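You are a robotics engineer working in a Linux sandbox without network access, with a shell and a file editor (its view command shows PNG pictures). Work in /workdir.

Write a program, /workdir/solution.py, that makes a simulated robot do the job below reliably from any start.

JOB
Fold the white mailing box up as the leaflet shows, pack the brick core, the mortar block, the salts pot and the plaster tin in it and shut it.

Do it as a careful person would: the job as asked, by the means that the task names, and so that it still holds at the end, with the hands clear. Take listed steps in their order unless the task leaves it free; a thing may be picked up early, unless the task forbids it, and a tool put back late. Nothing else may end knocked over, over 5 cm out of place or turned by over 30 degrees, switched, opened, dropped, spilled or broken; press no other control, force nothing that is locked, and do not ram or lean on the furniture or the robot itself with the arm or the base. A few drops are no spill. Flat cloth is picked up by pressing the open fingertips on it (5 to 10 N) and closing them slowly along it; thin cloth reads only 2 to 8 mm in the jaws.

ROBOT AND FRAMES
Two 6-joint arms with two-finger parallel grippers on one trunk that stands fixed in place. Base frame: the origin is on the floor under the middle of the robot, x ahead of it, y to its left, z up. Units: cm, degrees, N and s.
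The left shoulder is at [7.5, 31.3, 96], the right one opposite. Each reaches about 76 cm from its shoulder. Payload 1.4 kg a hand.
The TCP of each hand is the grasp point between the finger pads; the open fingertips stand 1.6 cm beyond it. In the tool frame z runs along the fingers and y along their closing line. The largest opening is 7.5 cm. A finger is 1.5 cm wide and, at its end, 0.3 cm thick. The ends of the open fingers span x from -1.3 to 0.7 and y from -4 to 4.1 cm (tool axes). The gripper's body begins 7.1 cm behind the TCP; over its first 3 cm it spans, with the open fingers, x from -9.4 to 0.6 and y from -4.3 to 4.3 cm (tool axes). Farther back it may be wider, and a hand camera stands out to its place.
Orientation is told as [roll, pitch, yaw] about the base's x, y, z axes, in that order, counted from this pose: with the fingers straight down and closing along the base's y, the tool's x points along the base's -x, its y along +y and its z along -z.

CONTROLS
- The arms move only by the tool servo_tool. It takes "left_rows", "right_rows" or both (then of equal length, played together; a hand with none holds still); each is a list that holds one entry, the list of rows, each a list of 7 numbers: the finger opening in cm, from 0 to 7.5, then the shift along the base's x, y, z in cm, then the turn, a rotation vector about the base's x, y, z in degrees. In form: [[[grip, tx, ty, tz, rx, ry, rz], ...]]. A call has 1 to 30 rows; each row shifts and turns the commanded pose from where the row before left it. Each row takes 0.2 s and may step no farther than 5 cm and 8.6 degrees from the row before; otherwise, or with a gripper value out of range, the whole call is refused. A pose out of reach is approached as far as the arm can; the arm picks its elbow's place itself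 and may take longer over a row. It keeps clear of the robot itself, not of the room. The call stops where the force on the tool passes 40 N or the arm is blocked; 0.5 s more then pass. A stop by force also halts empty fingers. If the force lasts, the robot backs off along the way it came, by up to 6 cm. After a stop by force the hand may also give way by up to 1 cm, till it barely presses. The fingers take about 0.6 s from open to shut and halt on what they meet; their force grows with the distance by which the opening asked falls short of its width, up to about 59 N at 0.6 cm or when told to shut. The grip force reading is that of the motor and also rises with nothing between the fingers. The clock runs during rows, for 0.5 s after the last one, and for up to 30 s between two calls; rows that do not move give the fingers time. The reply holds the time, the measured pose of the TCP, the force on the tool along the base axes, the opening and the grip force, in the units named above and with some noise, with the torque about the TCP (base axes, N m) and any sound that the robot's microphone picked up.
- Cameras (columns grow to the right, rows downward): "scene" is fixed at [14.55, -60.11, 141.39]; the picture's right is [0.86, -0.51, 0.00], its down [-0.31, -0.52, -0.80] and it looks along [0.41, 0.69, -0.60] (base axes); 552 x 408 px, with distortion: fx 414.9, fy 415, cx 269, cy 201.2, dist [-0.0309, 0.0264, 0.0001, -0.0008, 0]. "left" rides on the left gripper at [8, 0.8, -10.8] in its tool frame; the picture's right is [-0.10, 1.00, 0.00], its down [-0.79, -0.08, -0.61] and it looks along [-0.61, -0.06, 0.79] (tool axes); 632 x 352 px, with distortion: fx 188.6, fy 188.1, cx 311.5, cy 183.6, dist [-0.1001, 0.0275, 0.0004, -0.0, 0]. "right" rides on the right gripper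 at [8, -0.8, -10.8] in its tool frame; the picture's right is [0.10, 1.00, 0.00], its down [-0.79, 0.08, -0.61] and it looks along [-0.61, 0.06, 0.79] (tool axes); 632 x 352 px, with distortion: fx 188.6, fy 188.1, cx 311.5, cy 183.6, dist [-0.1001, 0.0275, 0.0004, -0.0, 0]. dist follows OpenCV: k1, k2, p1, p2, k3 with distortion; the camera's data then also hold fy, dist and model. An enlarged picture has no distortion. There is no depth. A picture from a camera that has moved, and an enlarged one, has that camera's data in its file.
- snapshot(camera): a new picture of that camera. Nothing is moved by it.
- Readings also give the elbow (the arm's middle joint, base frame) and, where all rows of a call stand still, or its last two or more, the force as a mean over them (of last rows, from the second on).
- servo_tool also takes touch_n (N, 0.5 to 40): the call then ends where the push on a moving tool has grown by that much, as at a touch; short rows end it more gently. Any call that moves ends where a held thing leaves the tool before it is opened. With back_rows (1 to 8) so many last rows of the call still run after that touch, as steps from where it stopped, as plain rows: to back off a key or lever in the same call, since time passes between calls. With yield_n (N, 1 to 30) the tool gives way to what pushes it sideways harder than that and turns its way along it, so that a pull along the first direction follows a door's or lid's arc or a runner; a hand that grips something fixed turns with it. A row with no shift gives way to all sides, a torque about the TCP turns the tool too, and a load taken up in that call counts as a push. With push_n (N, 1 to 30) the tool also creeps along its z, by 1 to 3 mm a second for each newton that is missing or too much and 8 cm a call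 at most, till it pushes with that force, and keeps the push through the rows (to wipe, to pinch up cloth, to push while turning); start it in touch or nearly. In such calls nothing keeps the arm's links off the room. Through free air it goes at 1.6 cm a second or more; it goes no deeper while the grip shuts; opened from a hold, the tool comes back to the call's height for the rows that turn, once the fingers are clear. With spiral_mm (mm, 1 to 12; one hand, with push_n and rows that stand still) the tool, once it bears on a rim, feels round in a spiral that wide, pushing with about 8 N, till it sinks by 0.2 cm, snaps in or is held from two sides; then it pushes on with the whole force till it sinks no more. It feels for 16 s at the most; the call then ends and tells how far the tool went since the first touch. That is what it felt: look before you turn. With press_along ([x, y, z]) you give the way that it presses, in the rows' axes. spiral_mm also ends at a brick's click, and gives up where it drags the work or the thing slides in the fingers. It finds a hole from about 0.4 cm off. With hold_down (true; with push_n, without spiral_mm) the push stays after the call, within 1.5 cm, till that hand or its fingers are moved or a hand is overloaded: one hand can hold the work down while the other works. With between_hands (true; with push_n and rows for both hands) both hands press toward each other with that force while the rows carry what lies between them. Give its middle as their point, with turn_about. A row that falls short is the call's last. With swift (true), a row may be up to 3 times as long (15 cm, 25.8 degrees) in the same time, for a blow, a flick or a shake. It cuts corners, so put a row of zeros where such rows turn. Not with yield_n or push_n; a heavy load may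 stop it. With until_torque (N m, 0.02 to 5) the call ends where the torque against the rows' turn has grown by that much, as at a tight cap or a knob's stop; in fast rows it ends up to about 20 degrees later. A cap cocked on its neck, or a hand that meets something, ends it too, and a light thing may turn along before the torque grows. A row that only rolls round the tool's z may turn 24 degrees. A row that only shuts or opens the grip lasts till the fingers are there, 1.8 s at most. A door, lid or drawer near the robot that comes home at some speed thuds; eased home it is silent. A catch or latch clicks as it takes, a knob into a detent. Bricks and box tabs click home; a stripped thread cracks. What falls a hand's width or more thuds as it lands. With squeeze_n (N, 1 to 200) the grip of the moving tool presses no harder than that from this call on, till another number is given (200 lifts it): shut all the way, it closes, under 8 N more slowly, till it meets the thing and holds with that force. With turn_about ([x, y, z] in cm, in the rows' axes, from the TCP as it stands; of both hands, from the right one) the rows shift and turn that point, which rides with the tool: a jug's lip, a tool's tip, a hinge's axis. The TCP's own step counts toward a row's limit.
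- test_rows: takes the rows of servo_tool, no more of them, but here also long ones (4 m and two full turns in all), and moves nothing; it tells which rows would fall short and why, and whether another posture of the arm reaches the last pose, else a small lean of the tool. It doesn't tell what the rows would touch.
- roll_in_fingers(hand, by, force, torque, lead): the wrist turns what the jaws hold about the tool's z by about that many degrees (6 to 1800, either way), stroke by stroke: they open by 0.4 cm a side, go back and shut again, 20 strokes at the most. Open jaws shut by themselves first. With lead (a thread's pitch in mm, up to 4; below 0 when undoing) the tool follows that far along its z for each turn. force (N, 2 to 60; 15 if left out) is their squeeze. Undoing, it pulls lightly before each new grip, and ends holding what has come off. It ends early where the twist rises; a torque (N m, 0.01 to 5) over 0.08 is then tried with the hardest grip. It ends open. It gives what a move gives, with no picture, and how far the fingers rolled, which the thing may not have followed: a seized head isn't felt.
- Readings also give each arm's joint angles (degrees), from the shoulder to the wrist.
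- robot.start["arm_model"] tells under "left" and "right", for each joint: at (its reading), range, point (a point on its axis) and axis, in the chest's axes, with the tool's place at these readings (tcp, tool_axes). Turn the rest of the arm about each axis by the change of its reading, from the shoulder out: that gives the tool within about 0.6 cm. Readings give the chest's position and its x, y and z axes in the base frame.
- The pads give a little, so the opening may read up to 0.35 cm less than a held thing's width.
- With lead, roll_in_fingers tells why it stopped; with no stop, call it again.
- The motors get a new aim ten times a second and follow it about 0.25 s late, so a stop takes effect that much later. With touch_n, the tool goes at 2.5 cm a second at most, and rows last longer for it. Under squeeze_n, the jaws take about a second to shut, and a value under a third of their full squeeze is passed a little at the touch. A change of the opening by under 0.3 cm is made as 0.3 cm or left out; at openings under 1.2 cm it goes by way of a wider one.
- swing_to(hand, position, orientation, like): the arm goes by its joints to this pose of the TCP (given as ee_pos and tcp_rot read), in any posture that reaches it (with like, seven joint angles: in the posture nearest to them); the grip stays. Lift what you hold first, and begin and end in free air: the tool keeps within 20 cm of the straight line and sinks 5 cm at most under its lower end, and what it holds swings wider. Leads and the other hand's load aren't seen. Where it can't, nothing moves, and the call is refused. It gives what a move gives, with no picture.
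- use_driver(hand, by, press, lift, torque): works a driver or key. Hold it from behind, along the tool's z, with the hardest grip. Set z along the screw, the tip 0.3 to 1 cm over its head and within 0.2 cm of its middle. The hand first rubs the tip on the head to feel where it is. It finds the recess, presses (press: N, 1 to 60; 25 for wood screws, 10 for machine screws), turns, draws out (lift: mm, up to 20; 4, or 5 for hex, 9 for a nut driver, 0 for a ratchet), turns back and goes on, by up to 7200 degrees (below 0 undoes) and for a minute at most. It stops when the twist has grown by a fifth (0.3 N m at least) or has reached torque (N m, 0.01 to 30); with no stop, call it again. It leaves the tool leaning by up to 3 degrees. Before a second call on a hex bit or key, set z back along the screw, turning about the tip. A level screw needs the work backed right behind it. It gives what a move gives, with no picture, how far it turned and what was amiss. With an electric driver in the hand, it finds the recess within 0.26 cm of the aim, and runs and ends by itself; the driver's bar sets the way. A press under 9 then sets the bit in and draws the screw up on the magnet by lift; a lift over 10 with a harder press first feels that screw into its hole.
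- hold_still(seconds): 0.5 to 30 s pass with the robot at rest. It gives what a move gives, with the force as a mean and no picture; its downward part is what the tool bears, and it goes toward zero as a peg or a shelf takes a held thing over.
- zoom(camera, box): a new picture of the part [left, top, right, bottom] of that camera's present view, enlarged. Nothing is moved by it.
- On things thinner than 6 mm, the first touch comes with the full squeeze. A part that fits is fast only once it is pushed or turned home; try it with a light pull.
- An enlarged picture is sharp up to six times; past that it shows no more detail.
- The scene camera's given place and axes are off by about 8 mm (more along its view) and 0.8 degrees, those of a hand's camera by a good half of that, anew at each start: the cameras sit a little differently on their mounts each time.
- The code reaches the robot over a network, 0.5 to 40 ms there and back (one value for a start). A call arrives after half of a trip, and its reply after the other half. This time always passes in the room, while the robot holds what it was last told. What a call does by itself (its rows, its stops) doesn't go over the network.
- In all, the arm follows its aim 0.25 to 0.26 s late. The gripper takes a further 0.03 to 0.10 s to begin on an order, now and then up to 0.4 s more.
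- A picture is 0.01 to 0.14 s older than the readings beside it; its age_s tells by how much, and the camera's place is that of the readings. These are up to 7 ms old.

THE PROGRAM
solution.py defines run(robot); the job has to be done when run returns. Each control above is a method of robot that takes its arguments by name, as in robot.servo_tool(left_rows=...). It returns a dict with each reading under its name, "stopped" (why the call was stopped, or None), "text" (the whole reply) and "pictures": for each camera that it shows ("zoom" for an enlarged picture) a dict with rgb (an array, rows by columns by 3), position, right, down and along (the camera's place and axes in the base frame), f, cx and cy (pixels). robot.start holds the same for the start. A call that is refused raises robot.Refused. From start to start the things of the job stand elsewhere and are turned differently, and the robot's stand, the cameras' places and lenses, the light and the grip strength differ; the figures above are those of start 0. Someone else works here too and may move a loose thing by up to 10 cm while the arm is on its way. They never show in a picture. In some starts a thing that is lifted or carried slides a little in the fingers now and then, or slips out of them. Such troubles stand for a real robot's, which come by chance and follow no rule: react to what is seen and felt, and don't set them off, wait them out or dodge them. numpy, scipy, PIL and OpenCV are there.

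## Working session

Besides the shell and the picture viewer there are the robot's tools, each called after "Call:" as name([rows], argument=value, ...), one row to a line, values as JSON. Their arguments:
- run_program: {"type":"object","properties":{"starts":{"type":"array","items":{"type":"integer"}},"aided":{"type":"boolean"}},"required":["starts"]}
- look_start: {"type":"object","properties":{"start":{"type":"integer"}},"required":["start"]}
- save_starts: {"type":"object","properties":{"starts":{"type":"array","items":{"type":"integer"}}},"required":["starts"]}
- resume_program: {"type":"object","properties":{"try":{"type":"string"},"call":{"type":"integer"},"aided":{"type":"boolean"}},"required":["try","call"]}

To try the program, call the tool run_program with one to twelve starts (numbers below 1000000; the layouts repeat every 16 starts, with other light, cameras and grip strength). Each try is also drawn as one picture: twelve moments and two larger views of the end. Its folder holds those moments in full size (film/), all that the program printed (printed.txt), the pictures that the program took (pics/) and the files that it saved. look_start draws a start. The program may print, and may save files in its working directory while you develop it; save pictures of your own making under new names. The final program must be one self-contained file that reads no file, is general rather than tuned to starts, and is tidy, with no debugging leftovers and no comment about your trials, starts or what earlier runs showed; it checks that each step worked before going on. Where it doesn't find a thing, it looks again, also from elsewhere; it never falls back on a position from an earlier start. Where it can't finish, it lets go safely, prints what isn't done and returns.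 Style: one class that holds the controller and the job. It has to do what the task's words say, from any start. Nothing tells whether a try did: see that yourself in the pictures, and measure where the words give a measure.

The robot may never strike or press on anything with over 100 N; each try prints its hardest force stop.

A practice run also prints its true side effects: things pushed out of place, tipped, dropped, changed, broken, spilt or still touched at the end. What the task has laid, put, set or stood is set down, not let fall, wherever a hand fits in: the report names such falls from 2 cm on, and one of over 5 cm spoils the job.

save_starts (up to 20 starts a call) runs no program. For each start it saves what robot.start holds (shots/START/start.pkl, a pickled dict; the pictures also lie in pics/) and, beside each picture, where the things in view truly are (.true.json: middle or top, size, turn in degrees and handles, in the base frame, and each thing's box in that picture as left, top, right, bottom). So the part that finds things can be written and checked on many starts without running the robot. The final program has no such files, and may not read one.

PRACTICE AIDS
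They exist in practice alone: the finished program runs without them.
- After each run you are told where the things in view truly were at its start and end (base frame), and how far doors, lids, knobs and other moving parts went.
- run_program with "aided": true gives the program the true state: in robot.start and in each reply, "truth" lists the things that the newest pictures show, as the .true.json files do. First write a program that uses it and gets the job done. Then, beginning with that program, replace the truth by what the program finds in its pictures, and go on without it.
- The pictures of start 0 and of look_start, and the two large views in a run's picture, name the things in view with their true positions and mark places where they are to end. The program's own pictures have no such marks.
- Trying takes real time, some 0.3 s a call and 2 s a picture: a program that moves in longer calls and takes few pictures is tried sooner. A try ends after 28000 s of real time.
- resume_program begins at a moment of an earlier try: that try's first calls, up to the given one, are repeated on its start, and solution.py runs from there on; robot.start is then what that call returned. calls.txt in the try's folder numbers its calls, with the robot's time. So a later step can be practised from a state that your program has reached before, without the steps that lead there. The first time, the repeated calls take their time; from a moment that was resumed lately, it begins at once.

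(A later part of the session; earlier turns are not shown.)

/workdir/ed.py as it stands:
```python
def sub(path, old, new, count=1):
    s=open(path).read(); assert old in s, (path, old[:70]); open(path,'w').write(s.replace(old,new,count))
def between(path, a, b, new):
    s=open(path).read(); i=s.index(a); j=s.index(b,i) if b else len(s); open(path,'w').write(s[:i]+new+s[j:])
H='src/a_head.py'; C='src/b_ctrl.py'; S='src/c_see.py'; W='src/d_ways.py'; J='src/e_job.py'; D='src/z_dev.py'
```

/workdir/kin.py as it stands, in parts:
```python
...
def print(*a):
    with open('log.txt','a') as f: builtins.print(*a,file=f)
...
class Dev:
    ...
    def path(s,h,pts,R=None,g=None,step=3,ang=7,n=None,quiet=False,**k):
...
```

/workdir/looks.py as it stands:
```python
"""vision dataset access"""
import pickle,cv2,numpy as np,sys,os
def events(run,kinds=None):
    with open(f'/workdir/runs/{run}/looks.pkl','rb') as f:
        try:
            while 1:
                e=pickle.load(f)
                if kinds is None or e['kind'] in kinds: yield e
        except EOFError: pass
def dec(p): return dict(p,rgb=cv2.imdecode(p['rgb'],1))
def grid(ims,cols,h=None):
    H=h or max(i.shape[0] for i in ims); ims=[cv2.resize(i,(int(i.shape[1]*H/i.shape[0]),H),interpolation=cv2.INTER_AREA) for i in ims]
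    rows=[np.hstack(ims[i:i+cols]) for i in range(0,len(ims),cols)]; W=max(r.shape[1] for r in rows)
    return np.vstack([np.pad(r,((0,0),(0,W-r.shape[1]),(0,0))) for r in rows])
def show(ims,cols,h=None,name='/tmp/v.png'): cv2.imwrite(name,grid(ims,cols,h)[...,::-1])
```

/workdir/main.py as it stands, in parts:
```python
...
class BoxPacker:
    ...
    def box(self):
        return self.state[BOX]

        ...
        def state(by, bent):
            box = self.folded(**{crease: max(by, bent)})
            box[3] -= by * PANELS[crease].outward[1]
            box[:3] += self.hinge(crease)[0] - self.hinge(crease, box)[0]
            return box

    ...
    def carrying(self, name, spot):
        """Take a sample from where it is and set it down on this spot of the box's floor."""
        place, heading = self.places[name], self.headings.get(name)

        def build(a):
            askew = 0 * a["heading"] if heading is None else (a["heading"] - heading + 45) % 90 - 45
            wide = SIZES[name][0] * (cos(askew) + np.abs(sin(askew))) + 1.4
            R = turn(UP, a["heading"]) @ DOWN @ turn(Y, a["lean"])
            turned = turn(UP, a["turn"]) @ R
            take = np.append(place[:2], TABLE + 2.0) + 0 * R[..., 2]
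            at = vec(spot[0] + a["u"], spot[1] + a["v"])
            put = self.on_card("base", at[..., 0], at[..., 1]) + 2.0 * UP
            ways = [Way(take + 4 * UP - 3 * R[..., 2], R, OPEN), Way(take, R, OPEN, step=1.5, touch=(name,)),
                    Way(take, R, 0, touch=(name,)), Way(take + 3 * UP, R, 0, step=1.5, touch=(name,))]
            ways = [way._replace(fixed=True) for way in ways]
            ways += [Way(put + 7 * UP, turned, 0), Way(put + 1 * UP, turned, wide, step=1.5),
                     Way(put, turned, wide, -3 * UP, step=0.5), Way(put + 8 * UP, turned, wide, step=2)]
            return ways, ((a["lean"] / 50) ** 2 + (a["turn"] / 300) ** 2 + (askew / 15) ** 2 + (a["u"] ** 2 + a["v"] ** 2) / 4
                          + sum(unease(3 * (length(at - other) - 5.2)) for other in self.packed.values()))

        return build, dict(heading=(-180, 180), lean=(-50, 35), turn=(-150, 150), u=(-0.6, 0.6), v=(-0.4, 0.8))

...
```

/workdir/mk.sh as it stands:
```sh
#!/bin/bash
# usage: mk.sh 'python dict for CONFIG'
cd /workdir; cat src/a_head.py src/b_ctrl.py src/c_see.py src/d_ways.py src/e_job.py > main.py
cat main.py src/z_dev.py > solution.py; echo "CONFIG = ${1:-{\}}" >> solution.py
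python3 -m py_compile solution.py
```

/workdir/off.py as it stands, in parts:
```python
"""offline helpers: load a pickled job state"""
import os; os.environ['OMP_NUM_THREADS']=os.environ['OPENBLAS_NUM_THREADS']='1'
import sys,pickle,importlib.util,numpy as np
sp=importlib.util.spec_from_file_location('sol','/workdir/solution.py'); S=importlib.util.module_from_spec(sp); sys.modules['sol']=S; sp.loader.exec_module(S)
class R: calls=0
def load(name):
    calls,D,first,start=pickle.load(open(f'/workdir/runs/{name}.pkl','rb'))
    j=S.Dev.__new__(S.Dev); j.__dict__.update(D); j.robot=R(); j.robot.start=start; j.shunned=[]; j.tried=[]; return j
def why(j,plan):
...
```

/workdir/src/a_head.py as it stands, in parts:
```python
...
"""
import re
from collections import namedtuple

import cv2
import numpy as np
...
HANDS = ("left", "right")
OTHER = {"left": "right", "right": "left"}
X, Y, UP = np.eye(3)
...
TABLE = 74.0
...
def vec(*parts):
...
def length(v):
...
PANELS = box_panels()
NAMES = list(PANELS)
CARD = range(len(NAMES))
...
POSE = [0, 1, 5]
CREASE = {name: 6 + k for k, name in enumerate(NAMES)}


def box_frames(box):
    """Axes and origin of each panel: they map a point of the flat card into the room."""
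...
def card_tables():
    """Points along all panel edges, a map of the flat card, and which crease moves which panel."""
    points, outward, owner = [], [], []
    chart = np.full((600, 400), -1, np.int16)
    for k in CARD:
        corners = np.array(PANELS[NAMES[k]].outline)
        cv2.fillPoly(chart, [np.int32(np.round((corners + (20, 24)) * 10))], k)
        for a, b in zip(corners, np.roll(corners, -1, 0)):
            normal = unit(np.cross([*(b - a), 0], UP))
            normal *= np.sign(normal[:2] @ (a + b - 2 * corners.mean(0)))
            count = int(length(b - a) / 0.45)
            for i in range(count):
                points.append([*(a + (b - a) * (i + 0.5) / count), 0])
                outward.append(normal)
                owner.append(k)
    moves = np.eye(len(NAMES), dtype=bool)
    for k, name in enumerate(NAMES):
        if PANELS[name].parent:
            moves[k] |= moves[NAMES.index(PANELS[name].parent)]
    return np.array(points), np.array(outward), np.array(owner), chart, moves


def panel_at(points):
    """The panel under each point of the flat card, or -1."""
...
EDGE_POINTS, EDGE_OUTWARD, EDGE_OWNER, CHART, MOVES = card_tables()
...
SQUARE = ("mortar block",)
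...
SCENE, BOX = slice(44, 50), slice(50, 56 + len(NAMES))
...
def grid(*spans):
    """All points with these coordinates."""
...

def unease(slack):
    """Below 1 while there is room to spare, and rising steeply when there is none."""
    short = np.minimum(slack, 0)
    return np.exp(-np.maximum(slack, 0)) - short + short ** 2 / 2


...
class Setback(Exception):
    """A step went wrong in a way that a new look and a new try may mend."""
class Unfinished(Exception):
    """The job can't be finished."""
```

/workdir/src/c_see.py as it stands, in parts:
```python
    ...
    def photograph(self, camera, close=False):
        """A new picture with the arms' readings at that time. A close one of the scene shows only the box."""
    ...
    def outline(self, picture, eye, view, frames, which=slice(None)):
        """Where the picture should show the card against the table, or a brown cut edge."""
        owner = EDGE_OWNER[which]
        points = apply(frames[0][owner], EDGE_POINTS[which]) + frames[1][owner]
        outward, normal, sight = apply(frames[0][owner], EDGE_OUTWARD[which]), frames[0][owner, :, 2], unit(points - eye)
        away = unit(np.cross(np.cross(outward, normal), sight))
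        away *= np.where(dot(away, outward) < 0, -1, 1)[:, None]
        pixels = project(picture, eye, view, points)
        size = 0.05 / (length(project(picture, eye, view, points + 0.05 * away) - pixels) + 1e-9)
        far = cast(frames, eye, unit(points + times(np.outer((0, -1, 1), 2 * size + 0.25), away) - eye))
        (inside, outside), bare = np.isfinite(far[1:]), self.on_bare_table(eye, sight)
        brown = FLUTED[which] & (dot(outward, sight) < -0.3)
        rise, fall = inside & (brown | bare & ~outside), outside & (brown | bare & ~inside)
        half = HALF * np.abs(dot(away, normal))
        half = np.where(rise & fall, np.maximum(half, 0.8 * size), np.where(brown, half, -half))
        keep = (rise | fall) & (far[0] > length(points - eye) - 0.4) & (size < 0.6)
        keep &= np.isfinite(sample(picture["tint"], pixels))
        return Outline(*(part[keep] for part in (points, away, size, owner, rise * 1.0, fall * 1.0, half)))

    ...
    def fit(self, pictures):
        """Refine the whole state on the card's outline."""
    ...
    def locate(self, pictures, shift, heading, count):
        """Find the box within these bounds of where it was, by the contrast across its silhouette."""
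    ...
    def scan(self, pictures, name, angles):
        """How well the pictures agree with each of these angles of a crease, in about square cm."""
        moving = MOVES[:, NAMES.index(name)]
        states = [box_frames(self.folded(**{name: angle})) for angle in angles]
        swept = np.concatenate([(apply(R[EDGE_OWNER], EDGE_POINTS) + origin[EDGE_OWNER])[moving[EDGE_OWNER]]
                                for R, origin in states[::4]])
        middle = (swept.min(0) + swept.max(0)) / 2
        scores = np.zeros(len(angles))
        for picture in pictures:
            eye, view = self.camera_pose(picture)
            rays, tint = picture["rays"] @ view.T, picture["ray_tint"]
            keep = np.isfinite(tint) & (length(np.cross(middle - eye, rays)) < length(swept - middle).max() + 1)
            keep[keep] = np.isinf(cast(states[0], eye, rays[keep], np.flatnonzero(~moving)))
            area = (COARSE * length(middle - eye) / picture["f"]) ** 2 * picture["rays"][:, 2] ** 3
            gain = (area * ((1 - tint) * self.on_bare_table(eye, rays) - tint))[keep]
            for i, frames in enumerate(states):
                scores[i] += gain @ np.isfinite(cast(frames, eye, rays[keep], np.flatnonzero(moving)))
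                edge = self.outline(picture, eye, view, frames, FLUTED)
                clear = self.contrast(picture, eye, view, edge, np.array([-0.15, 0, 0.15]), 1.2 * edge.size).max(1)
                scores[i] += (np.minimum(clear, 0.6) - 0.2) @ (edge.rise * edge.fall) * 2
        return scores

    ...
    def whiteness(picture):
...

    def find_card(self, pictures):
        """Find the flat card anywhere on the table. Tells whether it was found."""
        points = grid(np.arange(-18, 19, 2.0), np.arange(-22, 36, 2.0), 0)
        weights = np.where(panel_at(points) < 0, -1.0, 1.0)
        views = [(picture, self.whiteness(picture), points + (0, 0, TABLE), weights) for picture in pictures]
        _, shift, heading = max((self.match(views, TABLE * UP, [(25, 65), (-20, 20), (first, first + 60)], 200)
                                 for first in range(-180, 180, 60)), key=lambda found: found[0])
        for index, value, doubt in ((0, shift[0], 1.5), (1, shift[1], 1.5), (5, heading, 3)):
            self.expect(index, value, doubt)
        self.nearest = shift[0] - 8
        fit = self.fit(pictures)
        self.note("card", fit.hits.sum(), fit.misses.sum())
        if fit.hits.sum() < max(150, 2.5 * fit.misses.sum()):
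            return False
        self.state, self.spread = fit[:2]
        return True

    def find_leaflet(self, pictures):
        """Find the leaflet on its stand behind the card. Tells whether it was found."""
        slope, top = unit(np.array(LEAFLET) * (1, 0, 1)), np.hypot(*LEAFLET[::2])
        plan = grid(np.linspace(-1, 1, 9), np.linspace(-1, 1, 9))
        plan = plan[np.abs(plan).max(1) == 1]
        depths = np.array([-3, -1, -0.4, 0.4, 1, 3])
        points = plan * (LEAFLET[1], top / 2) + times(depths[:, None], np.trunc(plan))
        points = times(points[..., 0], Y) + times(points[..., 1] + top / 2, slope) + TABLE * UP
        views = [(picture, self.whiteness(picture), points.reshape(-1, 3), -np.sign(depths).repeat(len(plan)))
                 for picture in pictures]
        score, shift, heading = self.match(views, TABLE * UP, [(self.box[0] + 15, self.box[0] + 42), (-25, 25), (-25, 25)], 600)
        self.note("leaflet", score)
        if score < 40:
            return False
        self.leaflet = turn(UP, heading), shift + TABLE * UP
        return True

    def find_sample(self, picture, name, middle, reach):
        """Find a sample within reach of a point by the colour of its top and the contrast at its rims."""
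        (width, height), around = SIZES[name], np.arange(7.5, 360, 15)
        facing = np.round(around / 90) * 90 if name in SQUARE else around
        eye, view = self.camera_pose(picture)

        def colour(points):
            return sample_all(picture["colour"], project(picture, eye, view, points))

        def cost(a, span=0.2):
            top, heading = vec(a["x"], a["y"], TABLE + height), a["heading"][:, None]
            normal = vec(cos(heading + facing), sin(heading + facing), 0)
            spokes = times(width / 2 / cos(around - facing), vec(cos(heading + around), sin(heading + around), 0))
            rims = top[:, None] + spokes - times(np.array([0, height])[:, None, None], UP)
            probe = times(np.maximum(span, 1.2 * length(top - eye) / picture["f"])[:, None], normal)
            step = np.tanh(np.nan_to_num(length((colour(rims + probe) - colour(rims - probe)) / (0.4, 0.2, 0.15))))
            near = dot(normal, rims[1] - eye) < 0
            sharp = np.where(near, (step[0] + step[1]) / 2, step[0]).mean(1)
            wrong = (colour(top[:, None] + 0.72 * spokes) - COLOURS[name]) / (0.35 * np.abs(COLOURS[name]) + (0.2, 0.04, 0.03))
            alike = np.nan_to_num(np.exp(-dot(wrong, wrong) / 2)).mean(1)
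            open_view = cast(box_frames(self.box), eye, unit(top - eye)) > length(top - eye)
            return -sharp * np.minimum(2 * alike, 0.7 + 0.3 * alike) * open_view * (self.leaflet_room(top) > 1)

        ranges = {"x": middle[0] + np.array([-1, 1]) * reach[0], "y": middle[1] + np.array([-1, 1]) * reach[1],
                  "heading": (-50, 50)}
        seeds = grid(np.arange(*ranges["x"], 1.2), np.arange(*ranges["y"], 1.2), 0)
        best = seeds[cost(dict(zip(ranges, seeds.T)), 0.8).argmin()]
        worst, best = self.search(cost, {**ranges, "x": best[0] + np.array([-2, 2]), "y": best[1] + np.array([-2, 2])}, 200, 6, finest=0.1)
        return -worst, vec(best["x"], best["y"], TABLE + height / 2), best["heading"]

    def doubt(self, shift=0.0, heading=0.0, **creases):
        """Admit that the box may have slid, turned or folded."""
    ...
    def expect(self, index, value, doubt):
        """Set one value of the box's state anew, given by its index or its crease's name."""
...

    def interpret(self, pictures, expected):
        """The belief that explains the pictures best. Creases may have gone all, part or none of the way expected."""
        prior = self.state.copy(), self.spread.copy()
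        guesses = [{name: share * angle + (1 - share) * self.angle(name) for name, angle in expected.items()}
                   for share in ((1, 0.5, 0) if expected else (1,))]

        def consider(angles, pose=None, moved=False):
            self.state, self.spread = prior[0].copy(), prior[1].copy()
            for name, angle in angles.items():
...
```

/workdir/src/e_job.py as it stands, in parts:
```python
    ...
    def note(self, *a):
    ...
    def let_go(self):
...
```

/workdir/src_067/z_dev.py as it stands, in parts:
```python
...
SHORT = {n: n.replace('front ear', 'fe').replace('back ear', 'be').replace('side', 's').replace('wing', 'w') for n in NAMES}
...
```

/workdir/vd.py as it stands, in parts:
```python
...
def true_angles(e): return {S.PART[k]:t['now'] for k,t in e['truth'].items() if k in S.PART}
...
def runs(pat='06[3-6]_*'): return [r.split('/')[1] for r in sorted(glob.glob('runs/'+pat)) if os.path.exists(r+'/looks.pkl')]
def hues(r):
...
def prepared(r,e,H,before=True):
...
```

```bash
cd /workdir && python3 - <<'E'
from ed import *
sub(H,'''        for a, b in zip(corners, np.roll(corners, -1, 0)):
''','''        for a, b in zip(corners, np.roll(corners, -1, 0)):
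            if panel.parent and ((a + b) / 2 - panel.hinge) @ panel.outward < 0.01:
                continue
''')
sub(H,'''    for k in CARD:
        corners = np.array(PANELS[NAMES[k]].outline)
''','''    for k, panel in enumerate(PANELS.values()):
        corners = np.array(panel.outline)
''')
sub(H,'"""Points along all panel edges,','"""Points along all edges and creases,')
sub(S,"length(points - eye) - 0.4) & (size","length(points - eye) - 0.1) & (size")
sub(H,'''CREASE = {name: 6 + k for k, name in enumerate(NAMES)}
''','''CREASE = {name: 6 + k for k, name in enumerate(NAMES)}
LOCKED = {"front": 90, "top": 84, "inner": 96, "side+": 90, "side-": 90, "front ear+": 90, "front ear-": 90}  # by the tabs
''')
between(S,'    def interpret(self',None,'''    def interpret(self, pictures, guesses):
        """The belief that explains the pictures best, starting from guesses at some creases, the likeliest first."""
        prior = self.state.copy(), self.spread.copy()

        def consider(angles, doubt, pose=None, moved=False):
            self.state, self.spread = prior[0].copy(), prior[1].copy()
            for name, angle in angles.items():
                self.expect(name, angle, doubt * (2 if "ear" in name and angle < 0 else 1))
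            if pose is not None:
                self.box[POSE] = pose
                self.doubt(0.7, 2)
            if moved:
                self.locate(pictures, 13, 30, 400)
                self.locate(pictures, 2, 6, 150)
            return self.fit(pictures)

        def better(old, new):
            return max(old, new, key=lambda fit: 0.3 * fit.hits.sum() - fit.misses.sum() + 10 * (fit is old))

        best = consider(guesses[0], 3)
        for guess in guesses:
            if any(amiss(best, moved_by(name), 0.3) for name in guess):
                best = better(best, consider(guess, 8))
        for guess in guesses:
            if amiss(best, CARD, 0.6):
                best = better(best, consider(guess, 5, prior[0][BOX][POSE], True))
        for name in NAMES:
            if name in guesses[0] and name != "top" and amiss(best, moved_by(name), 0.5):
                self.state = best.state.copy()
                angles = np.arange(0 if PANELS[name].parent == "base" else -42, 140, 6)
                found = {other: self.angle(other) for other in guesses[0]}
                found[name] = angles[self.scan(pictures, name, angles).argmax()]
                best = better(best, consider(found, 5, self.box[POSE]))
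        self.state, self.spread = prior
        return best
''')
sub(H,'''def unease(slack):''','''def moved_by(name):
    return MOVES[:, NAMES.index(name)]


def amiss(belief, panels, share):
    """Whether too much of these panels' outline isn't where a belief puts it."""
    return belief.misses[panels].sum() > max(8, share * belief.hits[panels].sum())


def unease(slack):''')
sub(S,"moving = MOVES[:, NAMES.index(name)]","moving = moved_by(name)")
E
./mk.sh; cat > t_chk.py <<'E'
from vd import *
from multiprocessing import Pool
ALL=len(sys.argv)>2
def one(r):
    H=hues(r); out=[]; n=0; T0=time.process_time()
    for e in events(r,('check',)):
        j=prepared(r,e,H); n+=1; X=dict(e['expected']); TA=true_angles(e)
        locked=TA.get('top',0)>76 and TA['top']+TA['inner']>175 and TA['inner']<101
        if locked:
            for k,v in S.LOCKED.items(): j.expect(k,v,.7); X.pop(k,0)
        if 'lid' in X and X['lid']==0: X.pop('lid')
        if X.get('back') in (25,32): X['back']=30
        if X.get('front')==24: X['front']=29
        if X.get('top')==90: X={'front':90,'top':75,'inner':105}
        flat=S.box_frames(j.box)[0][:,2,2]>.995
        j.doubt(0.5,2,**{n:.5 if f else 2 for n,f in zip(S.NAMES[1:],flat[1:]) if not(locked and n in S.LOCKED)})
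        G=[{k:s*v+(1-s)*j.angle(k) for k,v in X.items()} for s in ((1,.5,0) if X else (1,))]
        b=j.interpret(list(j.P.values()),G); j.state,j.spread=b[:2]
        ref=e['state'][S.BOX]; T=dict(e['angles']); sd=np.sqrt(np.diag(j.spread))[S.BOX]
        if 'top' in T and 'inner' in T: T['inner']+=T['top']-j.angle('top')
        T.pop('top',0)
        I=S.NAMES.index
        bad=[f"{S.SHORT[n]}:{j.angle(n):.0f}/{v:.0f}±{sd[S.CREASE[n]]:.0f}({b.hits[I(n)]}-{b.misses[I(n)]})" for n,v in T.items() if abs(j.angle(n)-v)>7]
        uns=[f"?{S.SHORT[n]}" for n in list(X)[:1] if b.hits[S.moved_by(n)].sum()<15 or S.amiss(b,S.moved_by(n),.6)]
        dp=j.box[[0,1,5]]-ref[[0,1,5]]; far=(np.abs(dp)>(.5,.5,2)).any()
        if bad or far or ALL or b.misses.sum()>.6*b.hits.sum() or uns: out.append(f"{r[:3]}_{r[-2:]}:{e['call']} {','.join(S.SHORT[n] for n in X)[:10]} {b.hits.sum()}-{b.misses.sum()} {np.round(dp,1) if far else ''} {' '.join(bad+uns)}")
    return out+[f'   {r} {n} checks {time.process_time()-T0:.0f}s']
with Pool(2) as p:
    for o in p.imap(one,runs(sys.argv[1])): print('\n'.join(o))
E
time python3 t_chk.py '066*'
```

```text
066_49:280 be+,s+ 358-10  ?be+
066_49:582 w+,back,fl 556-94  ?w+
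   066_start49 29 checks 10s
066_51:209 fe+,s+ 357-31  ?fe+
066_51:289 fe-,s- 319-38  fe-:88/101±3(3-5) ?fe-
066_51:320 be-,s- 409-54  ?be-
066_51:500  239-72  fe-:100/90±2(2-14) inner:2/85±2(0-1)
066_51:581  260-32  fe-:89/101±2(5-3)
066_51:628 front,top, 27-195 [-0.4  0.9 -3.1] fe-:101/90±2(0-5) inner:105/78±3(0-0) ?front
066_51:684 front,top, 162-427  inner:105/82±3(0-2) ?front
066_51:698  73-336 [-2.9  1.3 -6.4] 
066_51:715 front,top, 225-65  front:90/52±3(0-19) inner:105/22±3(0-0) ?front
066_51:733  439-138  inner:75/67±2(31-27)
066_51:781 front,top, 112-242 [0.7 1.3 1.5] inner:88/106±5(0-5) ?front
066_51:797 front,top, 131-444 [2.2 1.2 6.7] inner:106/92±5(0-5) ?front
066_51:812  342-318  inner:98/111±2(2-4)
066_51:823 front,top, 221-250  front:68/34±4(7-5) inner:90/53±5(7-5) ?front
066_51:842  116-323 [  0.4  -3.7 -20. ] front:44/32±2(4-53)
066_51:850  14-142 [-13.5   1.3   9.6] 
   066_start51 32 checks 21s
066_52:119 s-,fe-,be- 567-34  fe-:2/-10±1(16-1)
066_52:281 be+,s+ 344-16  ?be+
066_52:634 w+,back,fl 508-117  ?w+
066_52:653  391-259  
066_52:703 flap,back 625-72  ?flap
066_52:850 lid,back,f 251-69  flap:76/19±8(0-7)
   066_start52 34 checks 13s
   066_start54 10 checks 3s
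066_55:598 w+,back,fl 600-103  ?w+
   066_start55 30 checks 13s
066_56:230 fe+,s+ 485-40  ?fe+
066_56:616 w+,back,fl 499-159  ?w+
066_56:660 w-,back,fl 456-229  ?w-
   066_start56 30 checks 12s
066_57:309 fe-,s- 478-19  ?fe-
066_57:604 w+,back,fl 405-212  ?w+
066_57:621  436-316  
066_57:672 flap,back 678-90  ?flap
   066_start57 31 checks 13s
066_58:628 front,top, 507-86  fe-:100/90±2(0-16)
   066_start58 35 checks 13s
066_62:396 be-,s- 401-49  ?be-
066_62:434 s- 467-105  ?s-
066_62:505 front,top, 342-42  inner:4/-3±2(68-1)
066_62:548  133-276 [-0.8 -1.2  3.4] front:53/80±1(41-19) inner:2/118±2(21-28)
066_62:588 front,top, 60-300 [-1.9 -2.3 -0.5] inner:105/78±5(0-0) ?front
066_62:604 front,top, 655-124  inner:85/75±3(51-32)
066_62:709  114-335 [  0.2  -4.5 -10.2] 
066_62:800  407-71  inner:73/63±2(15-34)
066_62:845  438-119  inner:65/86±2(5-42)
066_62:887 front,top, 159-366 [ -3.8  -3.5 -14.1] front:57/89±0(53-13) inner:22/142±3(20-58) ?front
066_62:905 front,top, 113-293 [ 0.1  0.5 -7.1] lid:-2/12±1(0-0) front:85/52±2(19-13) inner:105/23±5(0-0) w+:0/-51±1(0-7) ?front
   066_start62 32 checks 18s
066_63:237 be+,s+ 407-25  ?be+
066_63:323  452-50  be-:-22/72±2(3-21)
066_63:586 w+,back,fl 583-93  flap:6/-2±1(26-1) ?w+
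066_63:657 flap,back 596-60  ?flap
066_63:801 lid,back,f 360-130  flap:76/2±8(0-9) ?lid
   066_start63 29 checks 12s
real	1m8.087s
user	2m5.586s
sys	0m3.518s
```

```bash
cd /workdir && awk '/^== 10/,0' runs/066_start51/log.txt | cut -c1-150 | sed -n 1,95p | grep -v '^ c[0-9]* \(plan\|else\|then\)' | tail -72; cat > _a.py <<'E'
from looks import *
import glob
for d in sorted(glob.glob('runs/06[0356]_*')):
    r=d.split('/')[1]
    if not os.path.exists(d+'/looks.pkl'): continue
    old={}
    for e in events(r):
        for n in ('brick core','mortar block','salts pot','plaster tin'):
            t=e['truth'].get(n)
            if not t: continue
            c=np.array(t['centre'])
            if n in old and c[2]<75.6 and old[n][2]<75.6 and np.linalg.norm(c-old[n])>1.5: print(r,e['call'],n,old[n],c)
            old[n]=c
E
python3 _a.py; rm _a.py
```

```text
   . c478 r z7.9 0.0 0.1 -0.0 F -0.0 0.9 -0.2 g 7.24 | front=71
   . c479 r z8.1 0.1 -0.6 -0.3 F -0.8 4.4 -2.7 g 7.48 | front=91 inner=13 fe+=98 top=16
   . c480 r z7.3 0.2 -0.5 -0.4 F -0.6 3.8 -1.8 g 7.48 | top=37
   . c481 r z7.5 0.1 -0.4 -0.3 F -0.6 4.0 -0.6 g 7.48 | 
   . c482 r z7.2 -0.2 0.2 0.5 F -0.6 3.1 -1.6 g 7.48 | top=48
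   . c483 r z6.3 -0.3 0.8 0.6 F -0.1 0.2 -4.1 g 7.51 | top=58
   . c484 r z5.6 -0.2 0.5 0.0 F 0.7 -1.2 -4.3 g 7.51 | fe+=91 top=66
   . c485 r z4.6 -0.1 -0.5 -0.6 F 1.2 -1.7 -4.2 g 7.51 | front=78 fe+=89 top=90
   . c486 r z4.7 -0.1 -0.4 -0.6 F 1.2 -1.3 -2.5 g 7.51 | 
   . c487 r z4.9 -0.1 -0.3 -0.5 F 1.0 -0.7 -1.3 g 7.51 | front=80 inner=9
   . c488 r z4.6 -0.1 -0.1 0.1 F 0.3 -0.5 -2.5 g 7.51 | front=84 fe+=94
   . c489 r z4.0 -0.1 0.2 0.5 F 0.1 -0.6 -4.2 g 7.51 | front=86 fe+=96 s+=91 top=93
   . c490 r z4.1 -0.2 -0.1 1.3 F -1.8 2.0 -10.0 g 5.47 | inner=13
   . c491 r z3.9 -0.2 -0.0 1.2 F -1.8 2.5 -14.3 g 5.47 | inner=16 fe+=94 top=90
   . c492 r z3.7 -0.3 -0.0 1.1 F -1.4 2.3 -17.1 g 5.47 | inner=21 fe+=92 top=88
   . c493 r z2.9 -0.3 -0.0 1.1 F -1.1 2.2 -18.3 g 5.2 | front=88 inner=52 fe-=96 s+=89 top=74
   . c494 r z-0.0 0.6 -1.4 -1.9 F 1.1 -0.7 -11.4 g 5.2 | inner=66 fe-=90 fe+=90 top=95
   . c495 r z0.2 0.7 -1.3 -1.9 F 0.4 0.3 -6.8 g 5.24 | 
   . c496 r z7.0 0.1 -0.2 -0.2 F 0.1 -0.2 0.8 g 7.51 | front=52 inner=33 top=54
 c496 setback the card didn't move as it should
 c500 check 418/489  @ 42.2 5.4 -63.0
 c500 try roll_front
   . c503 l z0.3 -0.3 0.1 0.1 F 0.6 -0.1 -10.1 g 6.09 | 
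   . c504 l z0.2 -0.2 0.1 0.2 F 0.4 -0.0 -17.1 g 6.05 | at=42.7,5.2,-63/0
 c504 holds 17 21
   . c514 r z5.1 0.1 0.0 -0.0 F -0.1 0.0 0.6 g 7.51 | at=42.8,5.2,-63/0
   . c515 r z5.6 0.1 -0.0 -0.1 F -0.1 1.5 0.8 g 7.51 | front=71
   ## c516 stopped stopped in row 2 (right hand): the held thing left the tool; the commanded pose is now the measured one
   . c517 r z5.1 0.3 -0.8 -0.5 F -1.2 5.2 -0.4 g 6.19 | front=76 inner=38
   . c518 r z5.3 0.4 -0.4 -0.3 F -2.1 6.7 -0.1 g 6.32 | front=80 top=49 at=43.1,5.3,-63/0
   . c519 r z4.3 0.2 -0.7 -1.4 F 0.8 -1.0 3.6 g 5.24 | back=1 front=67 inner=100 top=18 at=43.2,5.4,-63/1
   . c520 r z4.5 0.3 -0.6 -1.4 F 0.4 -0.7 6.8 g 5.24 | 
   ## c521 stopped stopped in row 2 (right hand): the arm was blocked; the commanded pose is now the measured one
 c526 setback stopped in row 2 (right hand): the arm was blocked; the commanded pose is now the measured one
   POSE OFF [ 42.17   5.45 -62.8 ] [44.8, 6.2] -62.0
 c529 check 450/515  @ 44.3 6.3 -61.6
 c529 try roll_front
   . c535 l z3.1 -0.2 -0.1 -0.1 F -0.2 -0.1 1.8 g 3.98 | front=52 inner=55 top=29 at=44.8,6.2,-62/0
   . c538 l z3.3 0.1 0.1 0.1 F 0.1 -0.0 -0.9 | at=44.9,6.1,-62/0
   . c539 l z3.3 -0.0 0.2 0.1 F 0.1 -0.3 -0.7 g 0.2 | at=44.4,6.1,-59/0
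   . c540 l z3.3 0.0 0.2 0.1 F 0.3 -0.2 -1.1 g 0.2 | at=43.8,5.7,-56/0
   . c541 l z3.3 -0.0 0.1 0.1 F 0.1 -0.2 -0.5 g 0.2 | at=43.2,5.4,-53/0
   . c542 l z3.3 0.0 0.1 0.1 F 0.1 -0.2 -0.6 g 0.2 | at=42.7,5.1,-49/0
 c547 check 899/1013  @ 42.1 5.1 -49.1
   . c550 l z0.4 -0.4 0.0 0.2 F 0.8 -0.3 -11.5 g 6.05 | 
   . c551 l z0.2 -0.3 0.1 0.3 F 0.6 -0.2 -19.0 g 6.05 | 
 c551 holds 19 24
   . c556 r | at=42.8,5.1,-49/0
   . c557 r z5.0 0.1 -0.1 -0.1 F -0.1 0.3 0.8 g 7.31 | front=54
   . c558 r z5.6 0.1 -0.1 -0.1 F -0.2 1.6 1.1 g 7.31 | front=72
   ## c559 stopped stopped in row 2 (right hand): the held thing left the tool; the commanded pose is now the measured one
   . c560 r z4.8 0.2 -1.4 -0.7 F -0.9 6.0 0.5 g 5.81 | front=69 inner=81 top=23 at=42.9,5.2,-49/0
   . c561 r z5.2 0.3 -0.7 -0.5 F -0.7 5.3 3.7 g 6.36 | front=79 inner=65
   . c562 r z5.3 0.3 -0.7 -0.5 F -1.0 5.5 4.9 g 6.36 | 
   . c563 r z4.5 0.2 -0.5 -1.1 F -0.1 -1.0 5.9 g 5.44 | front=70 inner=108 top=0 at=43.1,5.4,-49/0
   . c564 r z4.7 0.3 -0.5 -1.0 F -0.6 -0.4 7.8 g 5.44 | top=-2 at=43.1,5.4,-49/1
   . c565 r z4.9 0.3 -0.4 -1.0 F -0.8 -0.3 9.6 g 5.44 | front=72
   . c566 r z4.8 0.2 -0.1 -0.5 F -1.0 -0.9 8.2 g 5.44 | 
   . c567 r z4.4 0.2 -0.1 0.1 F -1.7 0.2 5.4 g 5.44 | top=-4 at=43.1,5.4,-49/0
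   . c568 r z4.3 0.2 -0.2 0.9 F -2.5 2.3 0.4 g 5.44 | front=74 inner=110
   . c569 r z3.9 0.1 -0.5 0.8 F -2.5 3.0 -3.6 g 5.44 | front=69 top=3
   . c570 r z3.6 0.1 -0.8 0.6 F -2.6 3.8 -6.7 g 5.44 | front=64 fe+=88 top=9
   . c571 r z3.4 0.1 -0.6 1.2 F -2.9 4.9 -10.8 g 5.41 | front=68 fe-=97 fe+=98 s+=91
   . c572 r z3.4 0.1 -0.5 1.3 F -2.9 5.4 -14.5 g 5.41 | 
   . c573 r z3.3 0.1 -0.4 1.3 F -2.8 5.6 -17.9 g 5.41 | 
   . c574 r z3.0 0.0 0.0 2.1 F -2.7 5.2 -21.3 g 5.44 | front=72 fe-=105 fe+=95
   . c575 r z2.9 -0.0 0.1 2.1 F -2.6 5.0 -24.3 g 5.44 | fe+=93
   . c576 r z2.8 -0.1 0.1 2.1 F -2.4 4.3 -25.1 g 5.44 | 
   . c577 r z9.8 0.2 0.5 0.0 F -0.4 -0.3 -1.1 g 7.51 | front=52 inner=65 fe-=101 fe+=91 s+=89 top=24
 c577 setback the card didn't move as it should
 c581 check 323/424  @ 42.7 5.5 -48.6
 c581 try roll_front
065_start47 309 salts pot [ 37.7 -31.9  75.5] [ 34.6 -32.8  75.5]
066_start51 715 salts pot [ 38.7 -24.9  75.5] [ 42.7 -22.9  75.5]
066_start51 733 salts pot [ 42.7 -22.9  75.5] [ 51.5 -13.9  75.5]
066_start51 797 salts pot [ 51.5 -13.8  75.5] [ 51.3 -11.6  75.5]
066_start51 823 mortar block [35.6 22.6 75.4] [30.4 33.1 75.4]
066_start51 823 salts pot [ 51.3 -11.6  75.5] [43.7 -3.9 75.5]
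066_start51 827 mortar block [30.4 33.1 75.4] [18.9 36.1 10.8]
066_start51 827 salts pot [43.7 -3.9 75.5] [40.9 -3.8 75.5]
066_start51 842 mortar block [18.9 36.1 10.8] [ 7.  29.5  2. ]
066_start52 734 mortar block [25.4 44.5 75.4] [28.6 35.2 75.4]
066_start57 733 salts pot [ 44.9 -38.   75.5] [ 42.5 -32.1  75.5]
066_start58 792 mortar block [43.9 46.7 75.4] [45.9 51.6 75.4]
```

```bash
cd /workdir && cp -r src src_068pre && python3 - <<'E'
from ed import *
sub(H,'import re\nfrom collections import namedtuple\n','import re\nfrom collections import Counter, namedtuple\nfrom contextlib import contextmanager\n')
sub(H,'OTHER = {','CAMERAS = ("scene",) + HANDS\nOTHER = {')
sub(S,'''    def find_card(self, pictures):
        """Find the flat card anywhere on the table. Tells whether it was found."""
        points = grid(np.arange(-18, 19, 2.0), np.arange(-22, 36, 2.0), 0)
        weights = np.where(panel_at(points) < 0, -1.0, 1.0)
        views = [(picture, self.whiteness(picture), points + (0, 0, TABLE), weights) for picture in pictures]
''','''    def find_card(self, picture):
        """Find the flat card anywhere on the table. Tells whether it was found."""
        points = grid(np.arange(-18, 19, 2.0), np.arange(-22, 36, 2.0), TABLE)
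        views = [(picture, self.whiteness(picture), points, np.where(panel_at(points) < 0, -1.0, 1.0))]
''')
sub(S,"        fit = self.fit(pictures)\n        self.note(\"card\"","        fit = self.fit([picture])\n        self.note(\"card\"")
sub(S,"max(150, 2.5 * fit.misses.sum())","max(120, 2.5 * fit.misses.sum())")
sub(S,"def find_leaflet(self, pictures):","def find_leaflet(self, picture):")
sub(S,'''        views = [(picture, self.whiteness(picture), points.reshape(-1, 3), -np.sign(depths).repeat(len(plan)))
                 for picture in pictures]
''','''        views = [(picture, self.whiteness(picture), points.reshape(-1, 3), -np.sign(depths).repeat(len(plan)))]
''')
sub(S,'''    def find_sample(self, picture, name, middle, reach):
        """Find a sample within reach of a point by the colour of its top and the contrast at its rims."""
''','''    def find_sample(self, picture, name, middle=(48, 0), reach=(30, 56)):
        """Find a sample near a point by the colour of its top and the contrast at its rims. Tells whether it was found."""
''')
sub(S,'''        return -worst, vec(best["x"], best["y"], TABLE + height / 2), best["heading"]
''','''        self.note("sample", name, picture["camera"], -worst, best)
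        if worst > -0.5:
            return False
        self.places[name], self.headings[name] = vec(best["x"], best["y"], TABLE + height / 2), best["heading"]
        return True
''')
sub(W,"place, heading = self.places[name], self.headings.get(name)","place, heading = self.places[name], self.headings[name]")
sub(W,'''askew = 0 * a["heading"] if heading is None else (a["heading"] - heading + 45) % 90 - 45''','''askew = ((a["heading"] - heading + 45) % 90 - 45) * (name in SQUARE)''')
open(S,'a').write('''
    def look(self, cameras=CAMERAS):
        """Refine the state before a move. If the pictures don't fit, look for the box with all cameras."""
        pictures = [self.photograph(camera, True) for camera in cameras]
        belief, pose = self.fit(pictures), self.box[POSE]
        if amiss(belief, CARD, 0.6):
            pictures += [self.photograph(camera) for camera in CAMERAS if camera not in cameras]
            belief = self.interpret(pictures, [{}])
        self.adopt(belief)
        if (np.abs(self.box[POSE] - pose) > (2, 2, 7)).any():
            raise Setback("the box isn't where it was")

    def adopt(self, belief):
        if not amiss(belief, CARD, 1.5):
            self.state, self.spread = belief[:2]

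    def check(self, angles=(), shares=(1, 0.5, 0)):
        """See how far the creases have gone towards these angles. The first of them has to be seen well."""
        angles = dict(angles)
        if self.clicks >= 2:
            angles = {name: angle for name, angle in angles.items() if name not in LOCKED}
            for name, angle in LOCKED.items():
                self.expect(name, angle, 0.7)
        guesses = [{name: share * angle + (1 - share) * self.angle(name) for name, angle in angles.items()}
                   for share in (shares if angles else (0,))]
        main = moved_by(next(iter(angles), "base"))
        flat = box_frames(self.box)[0][:, 2, 2] > 0.995
        self.doubt(**{NAMES[k]: 0.5 if flat[k] else 2 for k in CARD[1:] if self.clicks < 2 or NAMES[k] not in LOCKED})
        for attempt in range(4):
            if attempt:
                self.peer(main, attempt)
            self.doubt(0.5, 2)
            belief = self.interpret([self.photograph(camera, True) for camera in CAMERAS], guesses)
            self.adopt(belief)
            self.note("seen", belief, main)
            if belief.hits[main].sum() >= 15 and not amiss(belief, main, 0.6) and not amiss(belief, CARD, 0.7):
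                return
        if amiss(belief, CARD, 1.5):
            raise Unfinished("the box can't be made out")

    @contextmanager
    def folding(self, **angles):
        """Check what has become of some creases that are meant to end at these angles."""
        try:
            yield
        except Setback as setback:
            self.note("setback", setback)
            self.let_go()
            self.check(angles, (0, 0.5, 1))
            raise Checked from setback
        self.check(angles)
''')
E
sed -n '/def calibrate/,/def handles/p' src/e_job.py | head -5
```

```text
    def calibrate(self):
        """Look at the flat card with each hand from varied postures."""
        for hand in HANDS:
            seen = []
```

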